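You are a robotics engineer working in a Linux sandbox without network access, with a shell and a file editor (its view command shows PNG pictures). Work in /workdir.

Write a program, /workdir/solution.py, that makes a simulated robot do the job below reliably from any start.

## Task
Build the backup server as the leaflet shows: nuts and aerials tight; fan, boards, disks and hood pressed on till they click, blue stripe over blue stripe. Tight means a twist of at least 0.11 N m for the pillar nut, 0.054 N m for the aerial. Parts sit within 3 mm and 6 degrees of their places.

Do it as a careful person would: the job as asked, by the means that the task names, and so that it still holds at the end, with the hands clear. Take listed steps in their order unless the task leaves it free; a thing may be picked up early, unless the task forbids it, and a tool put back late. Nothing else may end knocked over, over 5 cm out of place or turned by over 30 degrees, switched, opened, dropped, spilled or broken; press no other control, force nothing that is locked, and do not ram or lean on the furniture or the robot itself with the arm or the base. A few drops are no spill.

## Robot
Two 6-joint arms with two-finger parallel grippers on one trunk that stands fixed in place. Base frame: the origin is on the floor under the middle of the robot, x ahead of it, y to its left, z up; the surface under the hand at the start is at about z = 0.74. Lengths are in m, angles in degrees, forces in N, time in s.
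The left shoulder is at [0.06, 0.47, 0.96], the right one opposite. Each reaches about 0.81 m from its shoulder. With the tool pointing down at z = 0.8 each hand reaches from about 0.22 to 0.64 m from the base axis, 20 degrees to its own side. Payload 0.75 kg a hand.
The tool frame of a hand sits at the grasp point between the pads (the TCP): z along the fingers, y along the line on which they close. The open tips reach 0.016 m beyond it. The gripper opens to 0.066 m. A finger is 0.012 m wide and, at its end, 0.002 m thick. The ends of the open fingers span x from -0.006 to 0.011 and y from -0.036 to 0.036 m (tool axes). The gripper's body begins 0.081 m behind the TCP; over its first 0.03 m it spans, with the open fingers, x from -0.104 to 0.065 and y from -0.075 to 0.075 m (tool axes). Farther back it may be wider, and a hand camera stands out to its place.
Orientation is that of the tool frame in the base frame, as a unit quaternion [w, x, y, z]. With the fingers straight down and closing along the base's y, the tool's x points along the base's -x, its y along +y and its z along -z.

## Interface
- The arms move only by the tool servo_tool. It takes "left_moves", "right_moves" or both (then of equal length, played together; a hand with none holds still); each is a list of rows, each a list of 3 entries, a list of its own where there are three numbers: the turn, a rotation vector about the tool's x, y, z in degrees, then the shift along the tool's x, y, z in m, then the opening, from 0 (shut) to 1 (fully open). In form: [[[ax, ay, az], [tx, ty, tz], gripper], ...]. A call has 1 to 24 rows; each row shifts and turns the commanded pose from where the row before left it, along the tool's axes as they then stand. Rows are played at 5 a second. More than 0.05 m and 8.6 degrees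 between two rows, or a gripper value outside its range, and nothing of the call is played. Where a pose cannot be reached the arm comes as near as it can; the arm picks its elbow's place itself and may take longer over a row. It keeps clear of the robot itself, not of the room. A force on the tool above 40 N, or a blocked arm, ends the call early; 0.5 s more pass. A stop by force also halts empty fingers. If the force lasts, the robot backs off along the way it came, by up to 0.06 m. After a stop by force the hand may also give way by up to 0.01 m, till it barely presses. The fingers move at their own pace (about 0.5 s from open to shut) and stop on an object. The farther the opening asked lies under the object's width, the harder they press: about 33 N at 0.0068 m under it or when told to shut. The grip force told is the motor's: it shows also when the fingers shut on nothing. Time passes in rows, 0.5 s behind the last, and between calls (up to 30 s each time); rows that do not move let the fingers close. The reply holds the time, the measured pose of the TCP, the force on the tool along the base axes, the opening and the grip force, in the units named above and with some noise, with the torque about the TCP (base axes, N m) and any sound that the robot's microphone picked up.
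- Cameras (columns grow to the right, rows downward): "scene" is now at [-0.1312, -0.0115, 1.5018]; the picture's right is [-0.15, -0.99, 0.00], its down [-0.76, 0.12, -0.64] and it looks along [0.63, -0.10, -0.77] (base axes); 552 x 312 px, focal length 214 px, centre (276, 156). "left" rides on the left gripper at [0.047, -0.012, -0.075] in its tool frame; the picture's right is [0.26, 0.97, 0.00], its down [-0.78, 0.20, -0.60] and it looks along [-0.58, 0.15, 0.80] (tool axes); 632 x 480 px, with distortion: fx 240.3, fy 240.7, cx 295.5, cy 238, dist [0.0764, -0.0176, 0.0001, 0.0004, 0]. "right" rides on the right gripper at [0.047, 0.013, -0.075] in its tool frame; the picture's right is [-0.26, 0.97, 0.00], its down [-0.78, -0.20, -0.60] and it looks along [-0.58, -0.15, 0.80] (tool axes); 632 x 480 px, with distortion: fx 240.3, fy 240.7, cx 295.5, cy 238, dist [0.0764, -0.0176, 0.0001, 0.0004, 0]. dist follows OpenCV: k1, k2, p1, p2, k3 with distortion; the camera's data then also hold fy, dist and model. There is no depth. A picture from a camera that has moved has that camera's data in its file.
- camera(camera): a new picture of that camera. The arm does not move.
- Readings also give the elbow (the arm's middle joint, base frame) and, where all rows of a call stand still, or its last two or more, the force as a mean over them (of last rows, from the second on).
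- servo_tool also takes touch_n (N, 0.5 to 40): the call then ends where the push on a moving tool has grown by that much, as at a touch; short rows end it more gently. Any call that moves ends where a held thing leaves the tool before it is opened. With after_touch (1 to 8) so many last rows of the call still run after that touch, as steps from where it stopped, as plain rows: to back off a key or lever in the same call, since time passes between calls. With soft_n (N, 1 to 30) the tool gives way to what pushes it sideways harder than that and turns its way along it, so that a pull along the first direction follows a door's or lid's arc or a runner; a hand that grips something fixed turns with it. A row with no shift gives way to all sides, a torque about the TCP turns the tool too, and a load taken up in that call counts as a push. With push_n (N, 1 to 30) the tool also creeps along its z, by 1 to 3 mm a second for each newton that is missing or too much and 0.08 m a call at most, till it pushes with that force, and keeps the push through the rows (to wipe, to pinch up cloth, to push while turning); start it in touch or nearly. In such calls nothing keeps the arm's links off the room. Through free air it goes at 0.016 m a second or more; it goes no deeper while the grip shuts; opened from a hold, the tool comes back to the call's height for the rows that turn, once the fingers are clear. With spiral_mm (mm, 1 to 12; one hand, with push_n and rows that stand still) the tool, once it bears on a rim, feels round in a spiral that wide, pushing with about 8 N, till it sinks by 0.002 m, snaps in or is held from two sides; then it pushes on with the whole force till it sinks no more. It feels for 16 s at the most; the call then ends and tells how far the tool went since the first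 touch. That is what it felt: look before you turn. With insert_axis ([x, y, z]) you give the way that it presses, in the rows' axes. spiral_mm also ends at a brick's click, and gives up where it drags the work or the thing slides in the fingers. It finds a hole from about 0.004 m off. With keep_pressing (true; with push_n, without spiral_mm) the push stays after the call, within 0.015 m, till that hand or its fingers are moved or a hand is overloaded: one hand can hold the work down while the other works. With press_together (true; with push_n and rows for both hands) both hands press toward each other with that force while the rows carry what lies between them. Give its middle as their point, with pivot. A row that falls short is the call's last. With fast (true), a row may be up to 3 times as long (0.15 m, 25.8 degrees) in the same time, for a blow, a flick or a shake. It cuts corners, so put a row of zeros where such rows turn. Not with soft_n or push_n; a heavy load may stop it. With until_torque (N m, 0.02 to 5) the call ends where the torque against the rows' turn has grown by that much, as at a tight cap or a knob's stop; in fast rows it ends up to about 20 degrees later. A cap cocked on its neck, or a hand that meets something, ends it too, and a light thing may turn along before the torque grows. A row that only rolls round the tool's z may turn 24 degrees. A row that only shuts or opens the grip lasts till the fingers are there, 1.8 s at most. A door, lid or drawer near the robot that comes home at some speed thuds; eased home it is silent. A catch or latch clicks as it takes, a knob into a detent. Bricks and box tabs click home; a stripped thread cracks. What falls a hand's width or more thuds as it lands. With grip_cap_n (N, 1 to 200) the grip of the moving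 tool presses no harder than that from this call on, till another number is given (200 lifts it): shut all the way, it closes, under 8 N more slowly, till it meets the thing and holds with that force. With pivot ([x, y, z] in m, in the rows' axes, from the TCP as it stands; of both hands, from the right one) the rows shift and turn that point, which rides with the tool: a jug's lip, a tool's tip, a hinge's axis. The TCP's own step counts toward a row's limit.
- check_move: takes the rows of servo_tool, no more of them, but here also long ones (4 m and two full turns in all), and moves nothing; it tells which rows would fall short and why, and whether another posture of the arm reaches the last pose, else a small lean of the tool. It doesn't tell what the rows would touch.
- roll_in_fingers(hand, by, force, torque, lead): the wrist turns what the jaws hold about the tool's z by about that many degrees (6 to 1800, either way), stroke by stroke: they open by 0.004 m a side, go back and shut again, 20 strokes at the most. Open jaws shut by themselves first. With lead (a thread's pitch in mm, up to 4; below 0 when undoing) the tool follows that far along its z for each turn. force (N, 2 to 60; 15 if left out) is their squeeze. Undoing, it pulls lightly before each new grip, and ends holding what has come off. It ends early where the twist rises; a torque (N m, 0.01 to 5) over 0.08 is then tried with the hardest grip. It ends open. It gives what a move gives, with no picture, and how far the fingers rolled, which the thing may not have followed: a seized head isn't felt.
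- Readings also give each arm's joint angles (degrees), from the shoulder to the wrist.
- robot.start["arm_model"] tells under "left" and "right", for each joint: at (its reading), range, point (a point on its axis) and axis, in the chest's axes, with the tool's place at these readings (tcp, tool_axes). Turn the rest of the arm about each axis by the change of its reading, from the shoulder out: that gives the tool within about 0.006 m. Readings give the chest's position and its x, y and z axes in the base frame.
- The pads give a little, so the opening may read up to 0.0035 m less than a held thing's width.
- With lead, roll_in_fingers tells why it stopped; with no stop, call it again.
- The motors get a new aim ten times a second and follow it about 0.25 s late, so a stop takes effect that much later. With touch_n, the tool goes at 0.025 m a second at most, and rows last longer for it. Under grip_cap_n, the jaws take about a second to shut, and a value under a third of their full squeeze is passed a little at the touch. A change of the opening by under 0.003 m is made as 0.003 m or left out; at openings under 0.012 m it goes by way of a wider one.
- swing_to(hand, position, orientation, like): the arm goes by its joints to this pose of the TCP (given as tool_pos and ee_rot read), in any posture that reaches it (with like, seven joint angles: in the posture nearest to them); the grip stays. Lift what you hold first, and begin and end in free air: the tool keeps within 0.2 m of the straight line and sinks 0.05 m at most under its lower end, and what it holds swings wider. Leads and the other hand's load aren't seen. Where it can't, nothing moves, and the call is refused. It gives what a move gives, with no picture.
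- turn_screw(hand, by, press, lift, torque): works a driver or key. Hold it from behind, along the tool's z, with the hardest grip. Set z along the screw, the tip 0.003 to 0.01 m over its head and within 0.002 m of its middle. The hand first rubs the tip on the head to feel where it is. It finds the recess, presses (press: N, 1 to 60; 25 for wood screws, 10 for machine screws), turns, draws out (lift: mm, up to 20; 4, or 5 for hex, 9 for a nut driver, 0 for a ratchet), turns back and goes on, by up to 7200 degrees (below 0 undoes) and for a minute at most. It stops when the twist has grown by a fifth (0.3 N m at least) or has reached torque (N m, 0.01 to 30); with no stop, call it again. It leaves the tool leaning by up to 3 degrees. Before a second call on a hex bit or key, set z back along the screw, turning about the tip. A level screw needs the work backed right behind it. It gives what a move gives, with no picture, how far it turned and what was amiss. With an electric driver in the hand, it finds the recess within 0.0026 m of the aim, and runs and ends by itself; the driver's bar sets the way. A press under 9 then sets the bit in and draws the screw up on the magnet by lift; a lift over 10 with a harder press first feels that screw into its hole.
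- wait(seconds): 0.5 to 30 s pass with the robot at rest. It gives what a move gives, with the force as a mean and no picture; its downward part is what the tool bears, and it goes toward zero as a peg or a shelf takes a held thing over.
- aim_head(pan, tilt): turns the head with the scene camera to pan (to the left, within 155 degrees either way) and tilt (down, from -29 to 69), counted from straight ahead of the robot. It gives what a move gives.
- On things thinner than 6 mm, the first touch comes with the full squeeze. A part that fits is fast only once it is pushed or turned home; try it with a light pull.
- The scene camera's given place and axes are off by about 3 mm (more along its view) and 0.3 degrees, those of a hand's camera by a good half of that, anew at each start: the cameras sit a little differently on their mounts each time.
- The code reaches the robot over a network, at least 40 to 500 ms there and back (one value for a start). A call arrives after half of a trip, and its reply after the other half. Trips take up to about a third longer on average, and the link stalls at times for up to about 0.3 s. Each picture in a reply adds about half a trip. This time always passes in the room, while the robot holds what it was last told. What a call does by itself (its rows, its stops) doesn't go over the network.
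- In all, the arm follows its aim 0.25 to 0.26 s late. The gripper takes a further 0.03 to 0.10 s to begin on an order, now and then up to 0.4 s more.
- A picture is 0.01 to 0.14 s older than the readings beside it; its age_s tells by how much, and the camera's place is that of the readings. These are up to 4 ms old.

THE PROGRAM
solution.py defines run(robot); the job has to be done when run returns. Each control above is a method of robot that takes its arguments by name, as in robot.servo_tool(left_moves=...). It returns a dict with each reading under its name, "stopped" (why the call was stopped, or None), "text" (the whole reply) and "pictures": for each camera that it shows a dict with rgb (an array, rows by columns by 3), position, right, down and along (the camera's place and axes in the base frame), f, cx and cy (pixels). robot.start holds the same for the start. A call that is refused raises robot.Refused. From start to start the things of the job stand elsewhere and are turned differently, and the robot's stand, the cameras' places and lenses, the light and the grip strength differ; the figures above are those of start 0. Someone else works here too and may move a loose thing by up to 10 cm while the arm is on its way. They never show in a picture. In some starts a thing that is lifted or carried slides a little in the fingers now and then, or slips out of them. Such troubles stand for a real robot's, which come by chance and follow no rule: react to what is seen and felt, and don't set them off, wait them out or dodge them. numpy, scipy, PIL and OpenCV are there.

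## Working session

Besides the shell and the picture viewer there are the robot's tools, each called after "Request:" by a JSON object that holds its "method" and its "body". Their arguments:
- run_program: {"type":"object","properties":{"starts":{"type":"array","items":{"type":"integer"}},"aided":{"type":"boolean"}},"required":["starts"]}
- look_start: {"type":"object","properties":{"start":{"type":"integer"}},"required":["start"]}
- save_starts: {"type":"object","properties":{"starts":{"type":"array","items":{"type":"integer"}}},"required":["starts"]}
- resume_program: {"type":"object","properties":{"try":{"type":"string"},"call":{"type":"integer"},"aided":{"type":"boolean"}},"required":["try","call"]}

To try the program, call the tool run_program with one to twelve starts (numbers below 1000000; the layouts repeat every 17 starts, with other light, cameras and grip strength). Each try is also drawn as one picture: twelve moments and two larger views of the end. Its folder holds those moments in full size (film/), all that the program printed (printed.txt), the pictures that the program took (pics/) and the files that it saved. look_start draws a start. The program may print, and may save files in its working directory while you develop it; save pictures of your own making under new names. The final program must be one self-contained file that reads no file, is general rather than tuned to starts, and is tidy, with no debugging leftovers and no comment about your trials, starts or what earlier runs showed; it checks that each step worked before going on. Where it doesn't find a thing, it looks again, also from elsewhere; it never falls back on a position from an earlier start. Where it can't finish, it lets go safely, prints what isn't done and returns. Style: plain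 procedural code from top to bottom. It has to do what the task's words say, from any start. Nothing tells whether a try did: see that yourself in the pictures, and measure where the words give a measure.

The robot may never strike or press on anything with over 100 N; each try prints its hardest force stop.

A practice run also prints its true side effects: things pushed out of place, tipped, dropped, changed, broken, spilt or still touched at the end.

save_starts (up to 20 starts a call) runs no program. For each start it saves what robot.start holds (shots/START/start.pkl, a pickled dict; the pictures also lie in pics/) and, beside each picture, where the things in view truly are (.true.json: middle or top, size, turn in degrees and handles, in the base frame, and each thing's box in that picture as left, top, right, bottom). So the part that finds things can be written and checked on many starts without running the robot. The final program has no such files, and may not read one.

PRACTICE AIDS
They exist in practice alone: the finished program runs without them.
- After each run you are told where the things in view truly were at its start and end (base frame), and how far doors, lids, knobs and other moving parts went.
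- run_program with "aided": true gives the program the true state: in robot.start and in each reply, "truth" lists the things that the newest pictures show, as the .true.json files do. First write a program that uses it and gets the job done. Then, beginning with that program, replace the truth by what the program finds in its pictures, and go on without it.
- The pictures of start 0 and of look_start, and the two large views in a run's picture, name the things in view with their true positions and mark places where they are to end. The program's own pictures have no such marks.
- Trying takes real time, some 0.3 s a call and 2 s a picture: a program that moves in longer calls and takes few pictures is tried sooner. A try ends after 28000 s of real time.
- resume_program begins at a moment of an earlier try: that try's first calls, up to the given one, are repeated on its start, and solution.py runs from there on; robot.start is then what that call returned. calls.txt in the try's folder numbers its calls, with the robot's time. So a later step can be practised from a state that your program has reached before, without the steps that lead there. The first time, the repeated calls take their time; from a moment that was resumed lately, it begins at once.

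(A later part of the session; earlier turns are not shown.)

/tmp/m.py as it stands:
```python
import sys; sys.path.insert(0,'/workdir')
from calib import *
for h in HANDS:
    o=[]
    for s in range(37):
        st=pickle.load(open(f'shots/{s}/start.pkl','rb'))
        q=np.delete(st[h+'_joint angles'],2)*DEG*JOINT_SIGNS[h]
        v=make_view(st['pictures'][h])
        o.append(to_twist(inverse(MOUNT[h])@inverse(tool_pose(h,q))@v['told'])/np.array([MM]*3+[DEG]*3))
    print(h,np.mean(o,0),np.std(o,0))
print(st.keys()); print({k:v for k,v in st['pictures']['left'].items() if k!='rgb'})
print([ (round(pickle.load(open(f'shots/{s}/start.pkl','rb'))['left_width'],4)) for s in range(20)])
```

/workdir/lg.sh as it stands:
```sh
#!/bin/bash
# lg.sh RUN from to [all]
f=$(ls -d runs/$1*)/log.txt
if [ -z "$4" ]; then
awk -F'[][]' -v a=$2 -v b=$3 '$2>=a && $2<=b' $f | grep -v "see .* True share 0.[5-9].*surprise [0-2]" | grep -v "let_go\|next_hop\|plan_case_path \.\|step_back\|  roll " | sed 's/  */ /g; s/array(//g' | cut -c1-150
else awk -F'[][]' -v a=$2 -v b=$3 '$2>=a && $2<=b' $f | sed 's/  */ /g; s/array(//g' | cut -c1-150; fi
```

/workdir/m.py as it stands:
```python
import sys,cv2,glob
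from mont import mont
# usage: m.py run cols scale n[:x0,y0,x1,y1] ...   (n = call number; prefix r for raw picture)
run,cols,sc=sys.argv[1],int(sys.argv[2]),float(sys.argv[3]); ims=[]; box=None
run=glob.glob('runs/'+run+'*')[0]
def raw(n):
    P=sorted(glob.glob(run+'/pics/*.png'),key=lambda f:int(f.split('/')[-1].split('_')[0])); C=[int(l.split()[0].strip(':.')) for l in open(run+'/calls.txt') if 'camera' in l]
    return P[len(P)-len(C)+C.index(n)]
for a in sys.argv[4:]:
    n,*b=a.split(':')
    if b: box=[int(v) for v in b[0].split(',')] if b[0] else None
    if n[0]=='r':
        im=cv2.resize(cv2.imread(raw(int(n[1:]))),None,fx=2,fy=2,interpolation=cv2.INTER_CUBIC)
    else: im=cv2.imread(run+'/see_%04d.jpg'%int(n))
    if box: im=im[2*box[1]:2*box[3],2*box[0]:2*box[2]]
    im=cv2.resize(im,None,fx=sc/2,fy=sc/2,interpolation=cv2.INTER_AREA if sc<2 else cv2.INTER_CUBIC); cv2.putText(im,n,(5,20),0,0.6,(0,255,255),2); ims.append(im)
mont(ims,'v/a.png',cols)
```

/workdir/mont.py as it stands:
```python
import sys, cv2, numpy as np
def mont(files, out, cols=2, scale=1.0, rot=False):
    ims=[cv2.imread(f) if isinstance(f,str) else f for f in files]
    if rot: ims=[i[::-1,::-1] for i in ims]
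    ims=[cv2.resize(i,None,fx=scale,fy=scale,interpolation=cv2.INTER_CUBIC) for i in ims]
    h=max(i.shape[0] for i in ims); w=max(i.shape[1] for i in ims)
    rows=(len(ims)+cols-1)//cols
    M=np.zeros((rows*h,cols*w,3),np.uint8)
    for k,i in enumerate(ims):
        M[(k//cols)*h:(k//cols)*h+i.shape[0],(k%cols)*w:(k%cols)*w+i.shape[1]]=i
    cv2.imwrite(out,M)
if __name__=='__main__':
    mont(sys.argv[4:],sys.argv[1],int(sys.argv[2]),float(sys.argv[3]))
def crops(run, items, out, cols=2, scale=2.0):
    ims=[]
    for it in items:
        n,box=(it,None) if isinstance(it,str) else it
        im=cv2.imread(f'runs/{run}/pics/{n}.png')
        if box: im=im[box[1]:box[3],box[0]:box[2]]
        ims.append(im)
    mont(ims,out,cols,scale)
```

Request:
{"method": "run_program", "body": {"starts": [61,62,63,64,65,66,67], "aided": true}}

```text
start 61: the program ran to its end; ended at 888 s after 415 calls; force stops 0; side effects: none; picture: runs/050_start61/film.png
truly, at the start (base frame, m): server case middle [0.449, 0.006, 0.757], turned 0.0 degrees; processor middle [0.233, -0.073, 0.764], turned -80.0 degrees; heat sink middle [0.255, 0.1, 0.753], turned 95.0 degrees; pillar nut middle [0.54, -0.119, 0.747], turned 69.0 degrees; cooling fan middle [0.24, 0.018, 0.746], turned 142.0 degrees; memory module middle [0.336, 0.235, 0.769], turned -95.0 degrees; memory module middle [0.333, 0.191, 0.769], turned -95.0 degrees; wireless card middle [0.271, 0.218, 0.77], turned -95.0 degrees; hard disk middle [0.453, 0.226, 0.789], turned -95.0 degrees; hard disk middle [0.449, 0.182, 0.789], turned -95.0 degrees; server hood middle [0.404, -0.201, 0.792], turned 102.0 degrees; aerial middle [0.255, -0.208, 0.796], turned -80.0 degrees; aerial middle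 [0.263, -0.252, 0.796], turned -80.0 degrees; peg holder middle [0.247, -0.159, 0.751], turned -80.0 degrees; slotted holder middle [0.384, 0.209, 0.754], turned -95.0 degrees; webcam middle [0.325, 0.375, 0.749], turned -6.0 degrees
truly, at the end (base frame, m): server case middle [0.362, 0.011, 0.757], turned 15.0 degrees; heat sink middle [0.331, 0.003, 0.775], turned -165.0 degrees; pillar nut middle [0.341, -0.04, 0.783], turned 86.0 degrees; cooling fan middle [0.212, -0.007, 0.746], turned -180.0 degrees; memory module middle [0.336, 0.235, 0.769], turned -95.0 degrees; memory module middle [0.333, 0.191, 0.769], turned -95.0 degrees; wireless card middle [0.271, 0.218, 0.77], turned -95.0 degrees; hard disk middle [0.453, 0.226, 0.789], turned -95.0 degrees; hard disk middle [0.449, 0.182, 0.789], turned -95.0 degrees; server hood middle [0.404, -0.201, 0.792], turned 102.0 degrees; aerial middle [0.254, -0.208, 0.796], turned -80.0 degrees; aerial middle [0.262, -0.252, 0.796], turned -80.0 degrees; slotted holder middle [0.384, 0.209, 0.754], turned -95.0 degrees; peg holder middle [0.245, -0.159, 0.751], turned -80.0 degrees; leaflet middle [0.684, 0.037, 0.873], turned -89.0 degrees; usb hub middle [0.455, 0.38, 0.748], turned 5.0 degrees
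truly, parts that move: brown pizza box left front ear turns from 90 (shut) to 0 (open) degrees: -0 at the start, -0 to -0 on the way, -0 at the end; brown pizza box inner wall turns from 90 (shut) to 0 (open) degrees: -0 at the start, -0 to -0 on the way, -0 at the end; brown pizza box wall top turns from 90 (shut) to 0 (open) degrees: -0 at the start, -0 to -0 on the way, -0 at the end
[141] Setback with the nut 1: the nut 1 is not where it was
[164] Setback with the nut 1: a place is beyond the right hand's reach
[196] Setback with the nut 1: the nut 1 is not where it was
[379] Setback with the nut 2: no grip leads the nut 2 to its seat
[399] Setback with the nut 2: no grip leads the nut 2 to its seat
[399] Setback with the nut 2: no grip leads the nut 2 to its seat
[415] Setback with the nut 2: no grip leads the nut 2 to its seat
[415] Setback with the nut 2: no grip leads the nut 2 to its seat
ABORT too many setbacks

start 62: the program ran to its end; ended at 1399 s after 719 calls; force stops 1, the hardest at 41 N; side effects: server card is still touched; picture: runs/050_start62/film.png
truly, at the start (base frame, m): server case middle [0.526, 0.024, 0.757], turned -92.0 degrees; processor middle [0.3, -0.076, 0.764], turned -87.0 degrees; heat sink middle [0.3, 0.107, 0.753], turned -88.0 degrees; pillar nut middle [0.272, 0.22, 0.747], turned 148.0 degrees; pillar nut middle [0.237, 0.202, 0.747], turned -156.0 degrees; cooling fan middle [0.311, -0.007, 0.746], turned -86.0 degrees; memory module middle [0.401, 0.262, 0.769], turned -79.0 degrees; memory module middle [0.41, 0.219, 0.769], turned -79.0 degrees; wireless card middle [0.344, 0.228, 0.77], turned -79.0 degrees; hard disk middle [0.516, 0.284, 0.789], turned -79.0 degrees; hard disk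 middle [0.525, 0.241, 0.789], turned -79.0 degrees; server hood middle [0.48, -0.185, 0.792], turned -1.0 degrees; aerial middle [0.307, -0.213, 0.796], turned -87.0 degrees; aerial middle [0.31, -0.258, 0.796], turned -87.0 degrees; peg holder middle [0.305, -0.163, 0.751], turned -87.0 degrees; slotted holder middle [0.454, 0.25, 0.754], turned -79.0 degrees
truly, at the end (base frame, m): server case middle [0.352, 0.081, 0.757], turned -105.0 degrees; heat sink middle [0.361, 0.112, 0.775], turned 75.0 degrees; pillar nut middle [0.318, 0.124, 0.783], turned 130.0 degrees; cooling fan middle [0.361, 0.112, 0.79], turned 75.0 degrees; memory module middle [0.406, 0.227, 0.769], turned -82.0 degrees; wireless card middle [0.255, 0.15, 0.769], turned 61.0 degrees; hard disk middle [0.516, 0.288, 0.789], turned -82.0 degrees; hard disk middle [0.522, 0.244, 0.789], turned -82.0 degrees; server hood middle [0.48, -0.185, 0.792], turned -1.0 degrees; aerial middle [0.307, -0.213, 0.796], turned -87.0 degrees; aerial middle [0.31, -0.258, 0.796], turned -87.0 degrees; slotted holder middle [0.452, 0.256, 0.754], turned -82.0 degrees; webcam middle [0.375, 0.425, 0.749], turned -6.0 degrees; peg holder middle [0.305, -0.163, 0.751], turned -87.0 degrees; usb hub middle [0.505, 0.43, 0.748], turned 5.0 degrees; brown pizza box inner wall middle [0.435, 0.524, 0.741], turned to -0.0 degrees (shut 90.0, open 0.0)
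truly, parts that move: brown pizza box left front ear turns from 90 (shut) to 0 (open) degrees: -0 at the start, -0 to -0 on the way, -0 at the end; brown pizza box inner wall turns from 90 (shut) to 0 (open) degrees: -0 at the start, -0 to -0 on the way, -0 at the end
[475] Setback with the wireless card: the wireless card does not go home
[499] Setback with the wireless card: the wireless card does not go home
[523] Setback with the wireless card: the wireless card does not go home
[570] Setback with the wireless card: the wireless card does not go home
[598] Setback with the wireless card: the wireless card does not go home
[649] Setback with the wireless card: the wireless card does not go home
[697] Setback with the wireless card: the wireless card does not go home
[719] Setback with the wireless card: the wireless card does not go home
ABORT too many setbacks

start 63: the program ran to its end; ended at 1957 s after 948 calls; force stops 0; side effects: server hood is still touched; picture: runs/050_start63/film.png
truly, at the start (base frame, m): server case middle [0.492, 0.134, 0.757], turned -85.0 degrees; processor middle [0.306, 0.035, 0.764], turned -86.0 degrees; heat sink middle [0.267, 0.197, 0.753], turned -176.0 degrees; pillar nut middle [0.339, 0.163, 0.747], turned 179.0 degrees; cooling fan middle [0.363, 0.129, 0.746], turned 173.0 degrees; memory module middle [0.394, 0.339, 0.769], turned -78.0 degrees; memory module middle [0.403, 0.296, 0.769], turned -78.0 degrees; wireless card middle [0.337, 0.304, 0.77], turned -78.0 degrees; hard disk middle [0.509, 0.363, 0.789], turned -78.0 degrees; hard disk middle [0.518, 0.319, 0.789], turned -78.0 degrees; server hood middle [0.475, -0.072, 0.792], turned 6.0 degrees; aerial middle [0.316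, -0.101, 0.796], turned -86.0 degrees; aerial middle [0.319, -0.146, 0.796], turned -86.0 degrees; slotted holder middle [0.447, 0.327, 0.754], turned -78.0 degrees; peg holder middle [0.312, -0.052, 0.751], turned -86.0 degrees; webcam middle [0.375, 0.525, 0.749], turned -6.0 degrees
truly, at the end (base frame, m): server hood middle [0.468, 0.181, 0.802], turned 21.0 degrees; aerial middle [0.38, 0.202, 0.882], turned -84.0 degrees; aerial middle [0.519, 0.257, 0.884], turned -179.0 degrees; slotted holder middle [0.447, 0.327, 0.754], turned -78.0 degrees; leaflet middle [0.708, 0.102, 0.873], turned -90.0 degrees; peg holder middle [0.313, -0.053, 0.751], turned -86.0 degrees; usb hub middle [0.505, 0.53, 0.748], turned 5.0 degrees; webcam middle [0.375, 0.525, 0.749], turned -6.0 degrees
truly, parts that move: brown pizza box inner wall turns from 90 (shut) to 0 (open) degrees: -0 at the start, -0 to -0 on the way, -0 at the end; brown pizza box left front ear turns from 90 (shut) to 0 (open) degrees: -0 at the start, -0 to -0 on the way, -0 at the end; brown pizza box wall top turns from 90 (shut) to 0 (open) degrees: -0 at the start, -0 to -0 on the way, -0 at the end; brown pizza box front wall turns from 90 (shut) to 0 (open) degrees: -0 at the start, -0 to -0 on the way, -0 at the end; brown pizza box right front ear turns from 90 (shut) to 0 (open) degrees: -0 at the start, -0 to -0 on the way, -0 at the end
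[295] Setback with the nut 2: the nut 2 is not where it was
[404] Setback with the nut 2: the nut 2 does not stay on its stud
[842] Setback with the aerial 2: the aerial 2 does not stay on its stud
[846] Setback with the aerial 2: the aerial 2 is not where it was
[887] Setback with the aerial 2: the aerial 2 is not where it was
[920] Setback with the aerial 2: the fingers do not get round the aerial 2
[934] Setback with the aerial 2: the fingers do not get round the aerial 2
[948] Setback with the aerial 2: the fingers do not get round the aerial 2
ABORT too many setbacks

start 64: the program ran to its end; ended at 1662 s after 814 calls; force stops 0; side effects: none; picture: runs/050_start64/film.png
truly, at the start (base frame, m): server case middle [0.523, 0.093, 0.757], turned -89.0 degrees; processor middle [0.329, 0.008, 0.764], turned -90.0 degrees; heat sink middle [0.339, 0.149, 0.753], turned 20.0 degrees; pillar nut middle [0.417, 0.046, 0.747], turned -6.0 degrees; pillar nut middle [0.64, 0.035, 0.747], turned -137.0 degrees; cooling fan middle [0.533, 0.368, 0.746], turned -159.0 degrees; memory module middle [0.46, 0.296, 0.769], turned -90.0 degrees; memory module middle [0.459, 0.252, 0.769], turned -90.0 degrees; wireless card middle [0.397, 0.275, 0.77], turned -90.0 degrees; hard disk middle [0.577, 0.296, 0.789], turned -90.0 degrees; hard disk middle [0.576, 0.252, 0.789], turned -90.0 degrees; server hood middle [0.517, -0.133, 0.792], turned 6.0 degrees; aerial middle [0.329, -0.129, 0.796], turned -90.0 degrees; aerial middle [0.329, -0.174, 0.796], turned -90.0 degrees; peg holder middle [0.329, -0.079, 0.751], turned -90.0 degrees; slotted holder middle [0.509, 0.274, 0.754], turned -90.0 degrees
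truly, at the end (base frame, m): server case middle [0.464, 0.068, 0.757], turned 32.0 degrees; server hood middle [0.464, 0.068, 0.802], turned 32.0 degrees; aerial middle [0.372, 0.072, 0.882], turned 77.0 degrees; aerial middle [0.5, 0.151, 0.882], turned -121.0 degrees; webcam middle [0.425, 0.475, 0.749], turned -6.0 degrees; brown pizza box left front ear middle [0.378, 0.631, 0.741], turned to -0.0 degrees (shut 90.0, open 0.0); brown pizza box inner wall middle [0.485, 0.574, 0.741], turned to -0.0 degrees (shut 90.0, open 0.0); brown pizza box wall top middle [0.485, 0.602, 0.741], turned to -0.0 degrees (shut 90.0, open 0.0); brown pizza box front wall middle [0.485, 0.631, 0.741], turned to -0.0 degrees (shut 90.0, open 0.0); usb hub middle [0.555, 0.48, 0.748], turned 5.0 degrees; brown pizza box left side middle [0.378, 0.738, 0.741], turned to -0.0 degrees (shut 90.0, open 0.0); slotted holder middle [0.509, 0.274, 0.754], turned -90.0 degrees
truly, parts that move: brown pizza box left front ear turns from 90 (shut) to 0 (open) degrees: -0 at the start, -0 to -0 on the way, -0 at the end; brown pizza box inner wall turns from 90 (shut) to 0 (open) degrees: -0 at the start, -0 to -0 on the way, -0 at the end; brown pizza box wall top turns from 90 (shut) to 0 (open) degrees: -0 at the start, -0 to -0 on the way, -0 at the end; brown pizza box front wall turns from 90 (shut) to 0 (open) degrees: -0 at the start, -0 to -0 on the way, -0 at the end; brown pizza box left side turns from 90 (shut) to 0 (open) degrees: -0 at the start, -0 to -0 on the way, -0 at the end
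[814] The server is built.

start 65: the program ran to its end; ended at 1461 s after 772 calls; force stops 0; side effects: none; picture: runs/050_start65/film.png
truly, at the start (base frame, m): server case middle [0.512, 0.005, 0.757], turned -101.0 degrees; processor middle [0.339, -0.114, 0.764], turned -96.0 degrees; heat sink middle [0.393, 0.303, 0.753], turned 91.0 degrees; pillar nut middle [0.385, 0.069, 0.747], turned 178.0 degrees; pillar nut middle [0.291, 0.157, 0.747], turned 172.0 degrees; cooling fan middle [0.368, 0.031, 0.746], turned -115.0 degrees; memory module middle [0.454, 0.213, 0.769], turned -91.0 degrees; memory module middle [0.453, 0.169, 0.769], turned -91.0 degrees; wireless card middle [0.391, 0.192, 0.77], turned -91.0 degrees; hard disk middle [0.571, 0.21, 0.789], turned -91.0 degrees; hard disk middle [0.57, 0.166, 0.789], turned -91.0 degrees; server hood middle [0.495, -0.243, 0.792], turned -5.0 degrees; aerial middle [0.326, -0.25, 0.796], turned -96.0 degrees; aerial middle [0.322, -0.295, 0.796], turned -96.0 degrees; peg holder middle [0.331, -0.2, 0.751], turned -96.0 degrees; webcam middle [0.425, 0.375, 0.749], turned -6.0 degrees
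truly, at the end (base frame, m): server case middle [0.369, 0.037, 0.757], turned -109.0 degrees; server hood middle [0.369, 0.037, 0.802], turned -109.0 degrees; aerial middle [0.443, 0.091, 0.882], turned 42.0 degrees; aerial middle [0.394, -0.05, 0.882], turned 27.0 degrees; brown pizza box left front ear middle [0.378, 0.531, 0.741], turned to -0.0 degrees (shut 90.0, open 0.0); webcam middle [0.425, 0.375, 0.749], turned -6.0 degrees; brown pizza box left side middle [0.378, 0.638, 0.741], turned to -0.0 degrees (shut 90.0, open 0.0); brown pizza box inner wall middle [0.485, 0.474, 0.741], turned to -0.0 degrees (shut 90.0, open 0.0); brown pizza box wall top middle [0.485, 0.502, 0.741], turned to -0.0 degrees (shut 90.0, open 0.0); brown pizza box front wall middle [0.485, 0.531, 0.741], turned to -0.0 degrees (shut 90.0, open 0.0); peg holder middle [0.33, -0.201, 0.751], turned -96.0 degrees; brown pizza box middle [0.485, 0.638, 0.741], turned 0.0 degrees; usb hub middle [0.555, 0.38, 0.748], turned 5.0 degrees; brown pizza box left back ear middle [0.378, 0.745, 0.741], turned to 0.0 degrees (shut 90.0, open 0.0); brown pizza box right front ear middle [0.592, 0.531, 0.741], turned to -0.0 degrees (shut 90.0, open 0.0)
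truly, parts that move: brown pizza box left front ear turns from 90 (shut) to 0 (open) degrees: -0 at the start, -0 to -0 on the way, -0 at the end; brown pizza box inner wall turns from 90 (shut) to 0 (open) degrees: -0 at the start, -0 to -0 on the way, -0 at the end; brown pizza box left side turns from 90 (shut) to 0 (open) degrees: -0 at the start, -0 to -0 on the way, -0 at the end; brown pizza box wall top turns from 90 (shut) to 0 (open) degrees: -0 at the start, -0 to -0 on the way, -0 at the end; brown pizza box front wall turns from 90 (shut) to 0 (open) degrees: -0 at the start, -0 to -0 on the way, -0 at the end; brown pizza box left back ear turns from 90 (shut) to 0 (open) degrees: 0 at the start, 0 to 0 on the way, 0 at the end; brown pizza box right front ear turns from 90 (shut) to 0 (open) degrees: -0 at the start, -0 to -0 on the way, -0 at the end
[772] The server is built.

start 66: the program ran to its end; ended at 1413 s after 791 calls; force stops 0; side effects: none; picture: runs/050_start66/film.png
truly, at the start (base frame, m): server case middle [0.539, 0.049, 0.757], turned -113.0 degrees; processor middle [0.378, -0.056, 0.764], turned -90.0 degrees; heat sink middle [0.348, 0.126, 0.753], turned -82.0 degrees; pillar nut middle [0.307, -0.177, 0.747], turned -124.0 degrees; pillar nut middle [0.339, 0.022, 0.747], turned -111.0 degrees; cooling fan middle [0.315, 0.305, 0.746], turned 151.0 degrees; memory module middle [0.455, 0.274, 0.769], turned -75.0 degrees; memory module middle [0.467, 0.232, 0.769], turned -75.0 degrees; wireless card middle [0.4, 0.237, 0.77], turned -75.0 degrees; hard disk middle [0.569, 0.304, 0.789], turned -75.0 degrees; hard disk middle [0.58, 0.261, 0.789], turned -75.0 degrees; server hood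 middle [0.55, -0.173, 0.792], turned -2.0 degrees; aerial middle [0.379, -0.193, 0.796], turned -90.0 degrees; aerial middle [0.38, -0.238, 0.796], turned -90.0 degrees; slotted holder middle [0.509, 0.265, 0.754], turned -75.0 degrees; peg holder middle [0.379, -0.143, 0.751], turned -90.0 degrees
truly, at the end (base frame, m): server case middle [0.356, 0.079, 0.757], turned -6.0 degrees; server hood middle [0.356, 0.079, 0.802], turned -6.0 degrees; aerial middle [0.287, 0.138, 0.882], turned 68.0 degrees; aerial middle [0.436, 0.123, 0.882], turned -65.0 degrees; webcam middle [0.425, 0.425, 0.749], turned -6.0 degrees; brown pizza box left front ear middle [0.378, 0.581, 0.741], turned to -0.0 degrees (shut 90.0, open 0.0); brown pizza box inner wall middle [0.485, 0.524, 0.741], turned to -0.0 degrees (shut 90.0, open 0.0); brown pizza box front wall middle [0.485, 0.581, 0.741], turned to -0.0 degrees (shut 90.0, open 0.0); brown pizza box left side middle [0.378, 0.688, 0.741], turned to -0.0 degrees (shut 90.0, open 0.0); usb hub middle [0.555, 0.43, 0.748], turned 5.0 degrees; slotted holder middle [0.509, 0.266, 0.754], turned -75.0 degrees; brown pizza box middle [0.485, 0.688, 0.741], turned 0.0 degrees; peg holder middle [0.378, -0.143, 0.751], turned -90.0 degrees
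truly, parts that move: brown pizza box left front ear turns from 90 (shut) to 0 (open) degrees: -0 at the start, -0 to -0 on the way, -0 at the end; brown pizza box inner wall turns from 90 (shut) to 0 (open) degrees: -0 at the start, -0 to -0 on the way, -0 at the end; brown pizza box front wall turns from 90 (shut) to 0 (open) degrees: -0 at the start, -0 to -0 on the way, -0 at the end; brown pizza box wall top turns from 90 (shut) to 0 (open) degrees: -0 at the start, -0 to -0 on the way, -0 at the end; brown pizza box left side turns from 90 (shut) to 0 (open) degrees: -0 at the start, -0 to -0 on the way, -0 at the end; brown pizza box right front ear turns from 90 (shut) to 0 (open) degrees: -0 at the start, -0 to -0 on the way, -0 at the end
[791] The server is built.

start 67: the program ran to its end; ended at 1716 s after 995 calls; force stops 0; side effects: none; picture: runs/050_start67/film.png
truly, at the start (base frame, m): server case middle [0.478, 0.073, 0.757], turned -81.0 degrees; processor middle [0.304, 0.021, 0.764], turned -90.0 degrees; heat sink middle [0.317, 0.16, 0.753], turned -90.0 degrees; pillar nut middle [0.232, 0.072, 0.747], turned 163.0 degrees; pillar nut middle [0.236, 0.128, 0.747], turned -118.0 degrees; cooling fan middle [0.301, 0.368, 0.746], turned -30.0 degrees; memory module middle [0.389, 0.283, 0.769], turned -89.0 degrees; memory module middle [0.389, 0.239, 0.769], turned -89.0 degrees; wireless card middle [0.326, 0.26, 0.77], turned -89.0 degrees; hard disk middle [0.506, 0.284, 0.789], turned -89.0 degrees; hard disk middle [0.506, 0.24, 0.789], turned -89.0 degrees; server hood middle [0.462, -0.14, 0.792], turned 1.0 degrees; aerial middle [0.304, -0.116, 0.796], turned -90.0 degrees; aerial middle [0.305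, -0.161, 0.796], turned -90.0 degrees; peg holder middle [0.304, -0.066, 0.751], turned -90.0 degrees; slotted holder middle [0.438, 0.261, 0.754], turned -89.0 degrees
truly, at the end (base frame, m): server case middle [0.425, 0.09, 0.757], turned 5.0 degrees; server hood middle [0.425, 0.09, 0.802], turned 5.0 degrees; aerial middle [0.345, 0.135, 0.882], turned 66.0 degrees; aerial middle [0.494, 0.148, 0.882], turned 113.0 degrees; webcam middle [0.375, 0.475, 0.749], turned -6.0 degrees; brown pizza box left front ear middle [0.328, 0.631, 0.741], turned to -0.0 degrees (shut 90.0, open 0.0); brown pizza box inner wall middle [0.435, 0.574, 0.741], turned to -0.0 degrees (shut 90.0, open 0.0); brown pizza box wall top middle [0.435, 0.602, 0.741], turned to -0.0 degrees (shut 90.0, open 0.0); usb hub middle [0.505, 0.48, 0.748], turned 5.0 degrees; brown pizza box front wall middle [0.435, 0.631, 0.741], turned to -0.0 degrees (shut 90.0, open 0.0); slotted holder middle [0.439, 0.262, 0.754], turned -89.0 degrees; brown pizza box left side middle [0.328, 0.738, 0.741], turned to -0.0 degrees (shut 90.0, open 0.0); brown pizza box right front ear middle [0.542, 0.631, 0.741], turned to -0.0 degrees (shut 90.0, open 0.0); brown pizza box middle [0.435, 0.738, 0.741], turned 0.0 degrees
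truly, parts that move: brown pizza box left front ear turns from 90 (shut) to 0 (open) degrees: -0 at the start, -0 to -0 on the way, -0 at the end; brown pizza box inner wall turns from 90 (shut) to 0 (open) degrees: -0 at the start, -0 to -0 on the way, -0 at the end; brown pizza box wall top turns from 90 (shut) to 0 (open) degrees: -0 at the start, -0 to -0 on the way, -0 at the end; brown pizza box front wall turns from 90 (shut) to 0 (open) degrees: -0 at the start, -0 to -0 on the way, -0 at the end; brown pizza box left side turns from 90 (shut) to 0 (open) degrees: -0 at the start, -0 to -0 on the way, -0 at the end; brown pizza box right front ear turns from 90 (shut) to 0 (open) degrees: -0 at the start, -0 to -0 on the way, -0 at the end
[418] Setback with the fan: the fan does not go home
[750] Setback with the aerial 1: the fingers do not get round the aerial 1
[995] The server is built.
```

```bash
cd /workdir && ./lg.sh 050_start62 440 530
```

```text
[449] square_up done 23s [ 0.1 -0. -0.3 -0. -0.2 0. ]
[449] line_up left [-68 -55 12 0 0] 0.0101
[453] held wireless card [ 0.1 -0. -0.3 -0. -0.2 0. ] true [0.339, 0.163, 0.81] yaw -111.0 tilt 4 est-true [ 1. -10. -1.]
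[455] held wireless card [ 0.1 -0. -0.3 -0. -0.2 0. ] true [0.341, 0.164, 0.783] yaw -111.0 tilt 4 est-true [ 0. -9. -1.]
[456] line_up done 16s [ 0.1 -0. -0.3 -0. -0.2 0. ]
[457] push to 3.6 2N -> [ 0.6 -0.6 5.6] [ 0.3 -0.1 0. ] F [-0.1 0.4 11.1] T [ 0.18 -0.02 0.06] w 2.7 sq 33
[458] push to 0.6 3N -> [ 1.2 -0.2 5.1] [ 0.2 -0.1 0.3] F [-4.8 6. 14.7] T [0.34 0.09 0.13] w 2.7 sq 33
[459] push to 0.1 3N -> [ 1.6 -0. 4.7] [ 0.1 -0.1 -0.1] F [-6.2 5. 14.8] T [0.24 0.01 0.2 ] w 2.7 sq 33
[460] push to 0.0 3N -> [1.8 0.1 4.4] [ 0.2 -0.2 0.3] F [-2. 0.5 14.8] T [0.28 0.09 0.08] w 2.7 sq 33
[461] push to 0.0 5N -> [2. 0.2 4.1] [ 0.3 -0.2 0.1] F [-3.7 1. 15.8] T [ 0.1 -0.04 0.15] w 2.7 sq 33
[462] push to 0.0 8N -> [2.9 0.5 3.2] [ 0.6 -0.4 0.2] F [-1. -2.4 15.6] T [0.25 0.05 0.04] w 2.7 sq 33
[463] push to 0.0 9N -> [3.1 0.4 3. ] [ 0.2 -0.2 0.2] F [-4.7 1.4 14.6] T [ 0.18 -0.08 0.08] w 2.7 sq 34
[464] push to 0.0 14N -> [4.2 0.1 0.6] [ 0.4 -0.5 0.1] F [ 1.4 -5.1 15.9] T [ 0.21 -0.05 0.07] w 2.7 sq 33
[465] push to 0.0 19N -> [ 4.6 0.1 -0.4] [ 0.3 -0.4 0.1] F [ 1. -4.5 16.6] T [ 0.14 -0.05 0.01] w 2.7 sq 33
[465] square_up left
[475] square_up done 21s [ 0.1 -0. -1.4 -0. -0.2 0. ]
[475] PRINT Setback with the wireless card: the wireless card does not go home
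[475] CHECKPOINT setback1 call 475
[476] line_up left [-68 -55 12 0 0] 0.0101
[479] held wireless card [ 0.1 -0. -1.4 -0. -0.2 0. ] true [0.338, 0.164, 0.812] yaw -111.0 tilt 20 est-true [ 1. -10. -4.]
[481] held wireless card [ 0.1 -0. -1.4 -0. -0.2 0. ] true [0.338, 0.166, 0.786] yaw -111.0 tilt 20 est-true [ 2. -10. -4.]
[482] line_up done 13s [ 0.1 -0. -1.4 -0. -0.2 0. ]
[483] push to 3.6 2N -> [-1. 0. 2.6] [ 0.1 -0. 0. ] F [ 1.6 -0.1 2.9] T [ 0.04 -0.04 0.06] w 2.7 sq 33
[484] push to 0.0 9N -> [-0.9 0.7 2.1] [ 0.2 -0. 0. ] F [-3.3 1.6 14.7] T [0.27 0.07 0.04] w 2.7 sq 32
[485] push to 0.0 14N -> [0.2 0.7 0.6] [ 0.3 -0.3 0.1] F [ 0.4 -1.8 17. ] T [ 0.2 -0.02 0.03] w 2.7 sq 33
[486] push to 0.0 19N -> [ 1.1 0.5 -1.7] [ 0.1 -0.3 0.2] F [-0.7 -2.2 16.4] T [ 0.08 -0.02 -0.05] w 2.7 sq 33
[487] push to 0.0 24N -> [ 1.6 0.7 -2.1] [ 0.4 -0.5 0.3] F [ 1.2 -4.5 30.6] T [0. 0.11 0.03] w 2.7 sq 33
[488] push to 0.0 29N -> [ 1.5 0.9 -2.2] [ 0.2 -0.5 0.3] F [-1.2 -1.7 30.1] T [0.1 0.1 0.03] w 2.7 sq 33
[489] push to 0.0 33N -> [ 2.2 0.8 -2.7] [ 0.4 -0.6 0.4] F [ 2. -4.9 32.4] T [-0.05 0.08 -0.04] w 2.7 sq 33
[489] square_up left
[499] square_up done 21s [ 0.1 -0. -4. -0. -0.2 0. ]
[499] PRINT Setback with the wireless card: the wireless card does not go home
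[499] CHECKPOINT setback2 call 499
[500] line_up left [-68 -55 12 0 0] 0.0101
[503] see case True share 0.74 n 750 surprise 4.4 [-1.1 -3.7 0.1 -0.1 0. 1.2]
[503] held wireless card [ 0.1 -0. -4. -0. -0.2 0. ] true [0.336, 0.164, 0.814] yaw -110.0 tilt 35 est-true [ 3. -10. -6.]
[505] held wireless card [ 0.1 -0. -4. -0. -0.2 0. ] true [0.334, 0.165, 0.787] yaw -109.0 tilt 35 est-true [ 3. -10. -5.]
[506] line_up done 14s [ 0.1 -0. -4. -0. -0.2 0. ]
[507] push to 3.6 2N -> [-2.2 -0.1 2.6] [0.3 0.1 0. ] F [ 2.8 -0.7 2.2] T [ 0.01 0.02 -0.03] w 2.7 sq 33
[508] push to 0.0 9N -> [-1.4 0.5 0.2] [ 0.3 -0.2 -0.2] F [-1. -0.1 10.8] T [ 0.16 -0.03 0.06] w 2.7 sq 34
[509] push to 0.0 14N -> [-1.1 0.5 -0.6] [ 0.2 -0.2 0.3] F [-0.3 -0.9 16.8] T [ 0.2 0.02 -0.03] w 2.7 sq 33
[510] push to 0.0 19N -> [-0.8 0.5 -1.6] [ 0.2 -0.3 -0. ] F [ 0.7 -2.1 20.2] T [ 0.12 -0.06 0.07] w 2.7 sq 33
[511] push to 0.0 24N -> [-0.8 0.6 -1.7] [ 0.2 -0.3 0.3] F [-2. 0.3 26.2] T [-0.05 -0.07 0.03] w 2.7 sq 33
[512] push to 0.0 29N -> [-0.7 0.6 -1.8] [ 0.2 -0.3 0.3] F [-1. -0.1 30.8] T [ 0.06 0.01 -0.08] w 2.7 sq 33
[513] push to 0.0 33N -> [-0.2 0.4 -2.3] [ 0.3 -0.4 -0. ] F [ 0.7 -3.6 30.7] T [-0.01 0.01 0.08] w 2.7 sq 33
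[513] square_up left
[523] square_up done 20s [ 0.1 -0. -6.2 -0. -0.2 0. ]
[523] PRINT Setback with the wireless card: the wireless card does not go home
[523] CHECKPOINT setback3 call 523
[524] line_up left [-68 -55 12 0 0] 0.0101
[527] see case True share 0.54 n 717 surprise 4.1 [-2.2 -1.7 -1.2 -0.4 0.1 1.6]
[527] held wireless card [ 0.1 -0. -6.2 -0. -0.2 0. ] true [0.334, 0.163, 0.812] yaw -109.0 tilt 44 est-true [ 2. -9. -5.]
[529] held wireless card [ 0.1 -0. -6.2 -0. -0.2 0. ] true [0.33, 0.167, 0.784] yaw -108.0 tilt 44 est-true [ 3. -8. -4.]
```

```bash
cd /workdir && ./lg.sh 050_start62 385 449 | cut -c1-140; grep -n camera runs/050_start62/calls.txt | awk -F: '$1>395 && $1<460' | head -20
```

```text
[385] push to 0.0 9N -> [0.6 0.7 0.6] [0. 0.1 0.3] F [-4.8 4.7 11.9] T [-0.12 -0.06 -0.05] w 44.9 sq 33
[386] push to 0.0 14N -> [0.5 0.6 0.7] [ 0.2 -0.1 -0.1] F [-1.9 2. 12.2] T [-0.08 -0.09 0.05] w 44.9 sq 33
[387] <servo_tool> None ['heard: snap']
[387] push to 0.0 19N -> [ 0. 0.4 -0.4] [-0.3 0.1 0.3] F [-3.4 4.5 20.8] T [-0.21 -0.18 0.05] w 44.9 sq 33
[391] BUILT fan True calls 24 real 36 true [0.376, 0.103, 0.79] yaw 69.0 tilt 0 est-true [ 4. -3. 0.]
[391] CHECKPOINT done fan call 391
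[391] pick left wireless card [347 227 753 -79 0] lean 0 w 4 at [ 0. 0. 25.]
[396] see card holder False share 0.59 n 450 surprise 8.1 [-5.9 -1.2 -0.6 -0.3 0.1 -2.5]
[396] see wireless card True share 0.37 n 69 surprise 1.5 [-1.8 -0.8 0.1 0.7 -0. -0.2]
[398] see card holder False share 0.18 n 366 surprise 3.4 [-3. 0.2 -0.2 0. -0.1 0.5]
[398] see wireless card True share 0.40 n 86 surprise 0.6 [-0.2 0.1 -0.1 0.2 -0.1 0.1]
[400] pick done 13s ('F [ 2. -0.2 3.1] T [-0.04 0.11 0.02] w 2.7 sq 34', [ 0.1, -0. , 0.4, -0. , -0.2, 0. ]))
[402] held wireless card [ 0.1 -0. 0.4 -0. -0.2 0. ] true [0.34, 0.238, 0.8] yaw -78.0 tilt 1 est-true [ 5. -10. -0.]
[402] line_up left [-68 -55 12 0 0] 0.0101
[404] held wireless card [ 0.1 -0. 0.5 -0. -0.2 0. ] true [0.341, 0.163, 0.809] yaw -111.0 tilt 1 est-true [ 1. -10. -1.]
[406] held wireless card [ 0.1 -0. 0.4 -0. -0.2 0. ] true [0.34, 0.164, 0.783] yaw -111.0 tilt 1 est-true [ 1. -10. -1.]
[408] line_up done 12s [ 0.1 -0. 0.4 -0. -0.2 0. ]
[409] push to 3.6 2N -> [-0. 0.6 6.5] [ 0.2 -0. 0.1] F [-1.4 0.8 11.3] T [ 0.27 0.04 -0.02] w 2.7 sq 33
[411] push to 3.6 2N -> [0.6 1.3 6.4] [0.3 0. 0.4] F [-1.5 1.6 11.4] T [0.25 0.1 0.14] w 2.7 sq 33
[413] push to 3.6 2N -> [-1.1 0.9 7.4] [ 0.4 -0.2 0.3] F [-1.4 0.1 12.4] T [0.27 0.06 0.08] w 2.7 sq 33
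[414] square_up left
[425] square_up done 26s [ 0.1 -0. -0.5 -0. -0.2 0. ]
[425] line_up left [-68 -55 12 0 0] 0.0101
[429] held wireless card [ 0.1 -0. -0.5 -0. -0.2 0. ] true [0.34, 0.163, 0.809] yaw -111.0 tilt 3 est-true [ 1. -10. -0.]
[431] held wireless card [ 0.1 -0. -0.5 -0. -0.2 0. ] true [0.34, 0.164, 0.783] yaw -111.0 tilt 3 est-true [ 0. -10. -0.]
[432] line_up done 16s [ 0.1 -0. -0.5 -0. -0.2 0. ]
[433] push to 3.6 2N -> [0.2 0.1 6.6] [ 0.3 -0.1 0.2] F [-0.7 1.2 12.1] T [0.18 0.04 0.09] w 2.7 sq 33
[435] push to 3.6 2N -> [-1.1 0.8 8.3] [ 0.4 -0. -0.2] F [-2. 1. 12.] T [ 0.17 -0.15 0.03] w 2.7 sq 34
[437] push to 3.6 2N -> [1.4 0.1 5.9] [0.3 0. 0.5] F [ 1.5 1.7 12.8] T [0.29 0.04 0.02] w 2.7 sq 33
[438] square_up left
[449] square_up done 23s [ 0.1 -0. -0.3 -0. -0.2 0. ]
[449] line_up left [-68 -55 12 0 0] 0.0101
396:396 686.6 s camera
398:398 688.6 s camera
402:402 694.2 s camera
404:404 697.0 s camera
406:406 699.3 s camera
429:429 752.9 s camera
431:431 755.2 s camera
453:453 807.5 s camera
455:455 809.7 s camera
```

```bash
cd /workdir && python3 m.py 050_start62 2 1.2 396 398 402 406
```

```text
[ WARN:0@0.031] global loadsave.cpp:275 findDecoder imread_('runs/050_start62/see_0402.jpg'): can't open/read file: check file path/integrity
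Traceback (most recent call last):
  File "/workdir/m.py", line 16, in <module>
    im=cv2.resize(im,None,fx=sc/2,fy=sc/2,interpolation=cv2.INTER_AREA if sc<2 else cv2.INTER_CUBIC); cv2.putText(im,n,(5,20),0,0.6,(0,255,255),2); ims.append(im)
cv2.error: OpenCV(4.12.0) /io/opencv/modules/imgproc/src/resize.cpp:4208: error: (-215:Assertion failed) !ssize.empty() in function 'resize'
```

View /workdir/v/a.png

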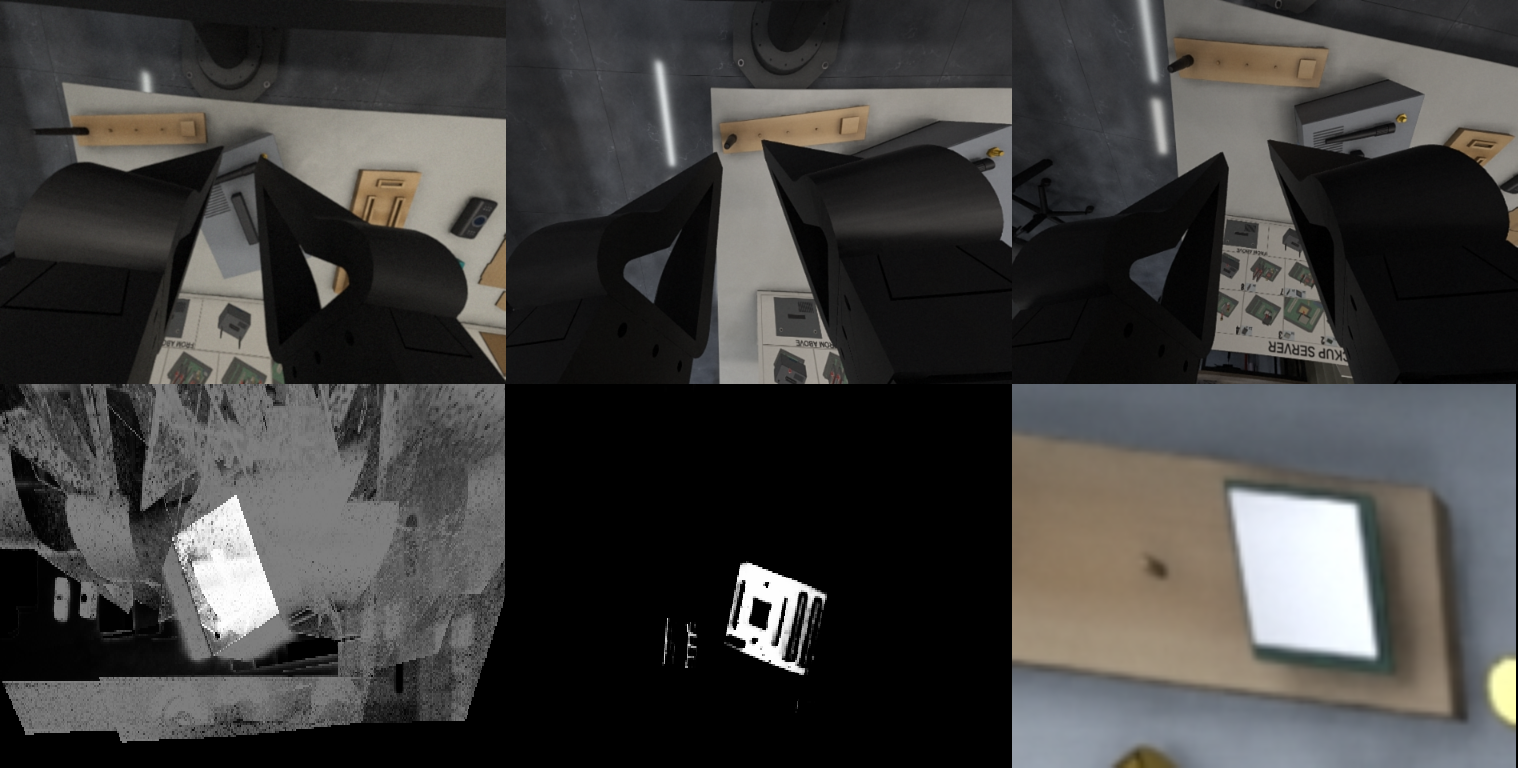

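```bash
cd /workdir && python3 m.py 050_start62 2 1.2 396 398 r402 406
```

```text
(no output)
```

View /workdir/v/a.png

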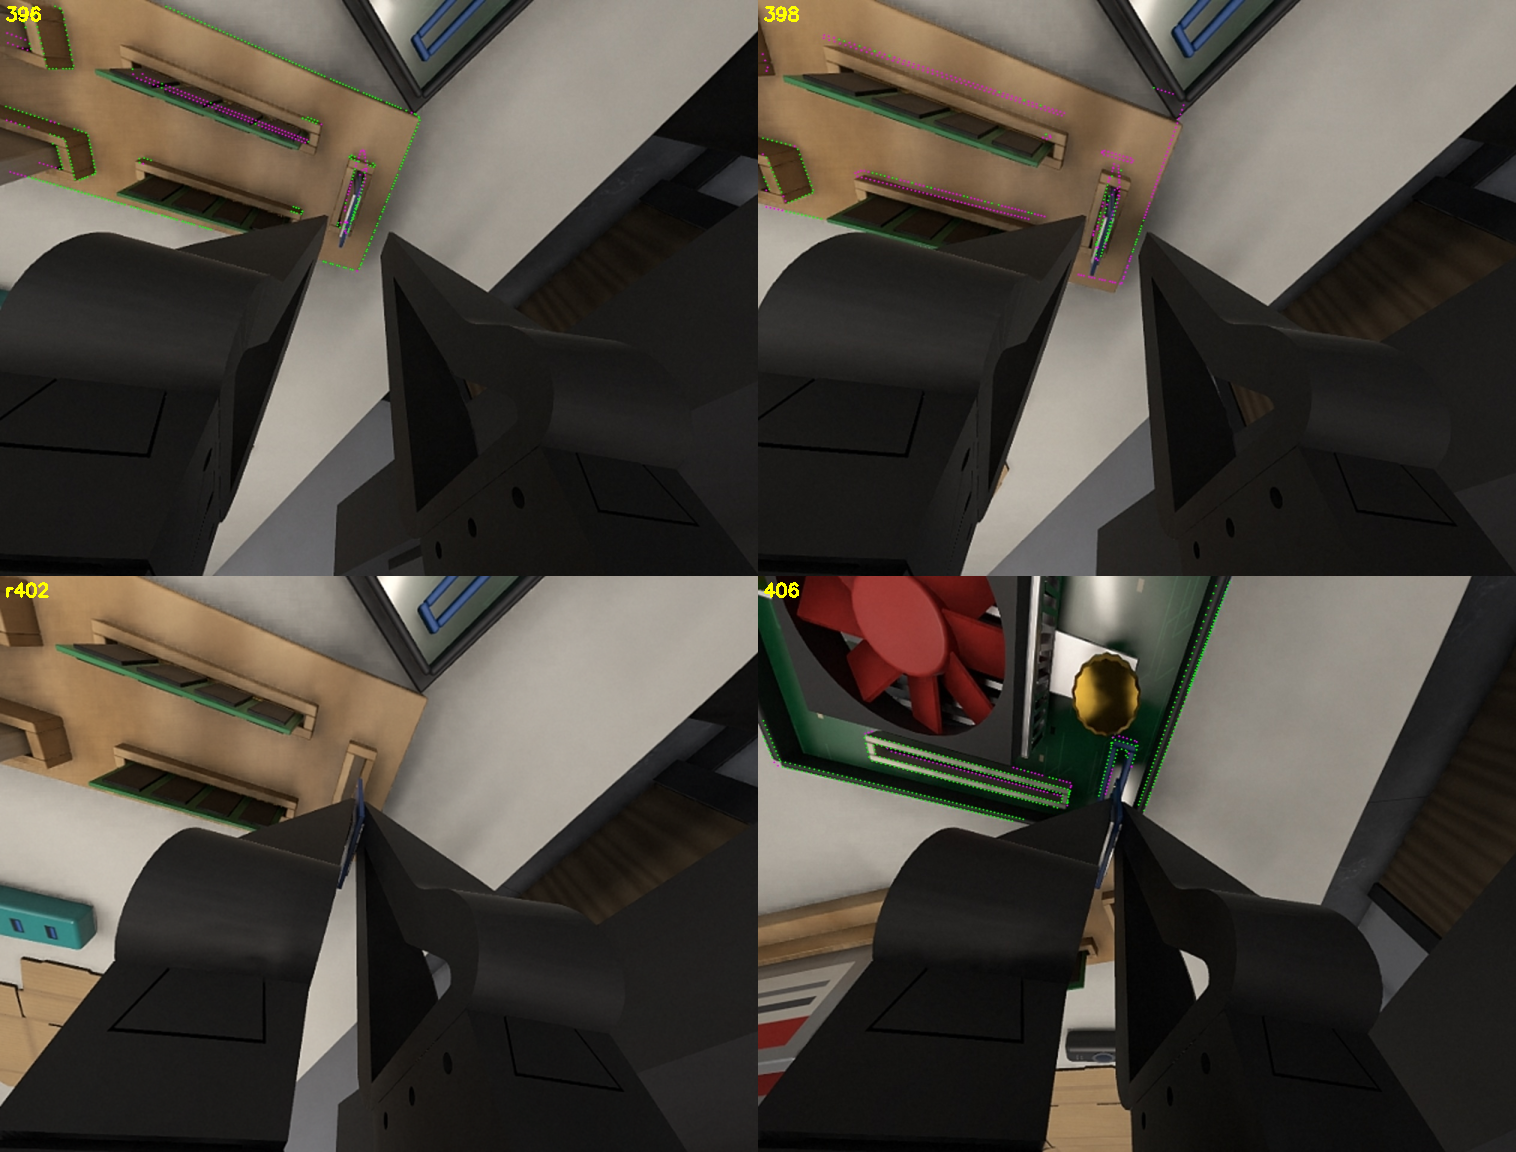

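```bash
cd /workdir && ./lg.sh 050_start62 0 392 | grep -n "draw_case\|carrying\|card holder\|BUILT\|pick .*case\|see case.*surprise [3-9]\|False" | cut -c1-170 | head -70
```

```text
15:[63] draw_case .
16:[63] pick left case [530 22 740 -92 0] lean 32 w 10 at [13. 0. 16.]
18:[74] carrying [521.8 41.5 739.5 -91.9 -0. 0.1] [ 0.8 -0.1 0.7 -0.7 0.2 -0.4] load 5.0 F [ 7.6 -11.7 -11.6] T [-0.06 0.05 -0.08] w 9.4 sq 33 true [0.51
19:[76] carrying [491.3 50.6 739.7 -91.6 0.1 0.1] [ 0.9 -0.1 0.7 -0.8 0.1 -0.5] load 5.0 F [ 5.8 -8.6 -11.3] T [0.06 0.16 0.01] w 9.4 sq 33 true [0.488, 
20:[78] carrying [ 467.4 49.6 739.9 -101.6 -0. -0. ] [ 0.9 -0.1 0.8 -0.6 0.2 -0.6] load 5.0 F [ 5. -8.4 -11.3] T [-0.01 0.15 0.11] w 9.4 sq 33 true [0.46
21:[80] carrying [ 450.5 49.3 740. -115.8 0.1 0.1] [ 0.8 -0. 0.8 -0.4 0.5 -0.6] load 5.0 F [ 2.8 -5.6 -13.2] T [0.04 0.09 0.04] w 9.4 sq 33 true [0.447, 
22:[82] carrying [ 409.5 48.5 740.5 -116.3 0.2 0.3] [ 0.8 -0.1 0.9 -0.6 0.6 -0.6] load 5.0 F [ 4.4 -6.3 -11.1] T [0.04 0.16 0.02] w 9.4 sq 33 true [0.406
23:[84] carrying [ 378.2 48.1 740.6 -116.6 0.3 0.1] [ 0.8 -0.1 0.8 -0.6 0.4 -0.5] load 5.0 F [ 3.9 -5.8 -12.6] T [-0.08 0.18 -0.05] w 9.4 sq 33 true [0.3
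24:[86] carrying [ 379.2 48.4 741.6 -116.8 -0. 0.2] [ 0.8 -0.1 0.9 -0.6 0.4 -0.5] load 5.0 F [ 1.7 -3.5 -11.1] T [0.07 0.11 0.02] w 9.4 sq 33 true [0.376
25:[91] draw_case done 31s ([ 4.5, 0.6, 0. , -0. , -0. , -0.7]), 'true [0.375, 0.052, 0.757] yaw -116.0 tilt 0 est-true [ 4. -1. 0.]')
35:[113] BUILT processor True calls 92 real 112 true [0.39, 0.082, 0.76] yaw -116.0 tilt 0 est-true [ 4. -2. -0.]
47:[137] BUILT heat sink True calls 24 real 28 true [0.39, 0.082, 0.775] yaw 64.0 tilt 0 est-true [ 4. -2. 0.]
84:[250] BUILT nut 1 True calls 113 real 157 true [0.344, 0.112, 0.783] yaw -109.0 tilt 0 est-true [ 4. -2. 0.]
122:[367] BUILT nut 2 True calls 117 real 170 true [0.419, 0.084, 0.783] yaw -125.0 tilt 0 est-true [ 3. -2. 0.]
129:[380] see case True share 0.70 n 659 surprise 3.3 [-2.4 -3. 0.1 -0.3 0.1 0.8]
139:[391] BUILT fan True calls 24 real 36 true [0.376, 0.103, 0.79] yaw 69.0 tilt 0 est-true [ 4. -3. 0.]
```

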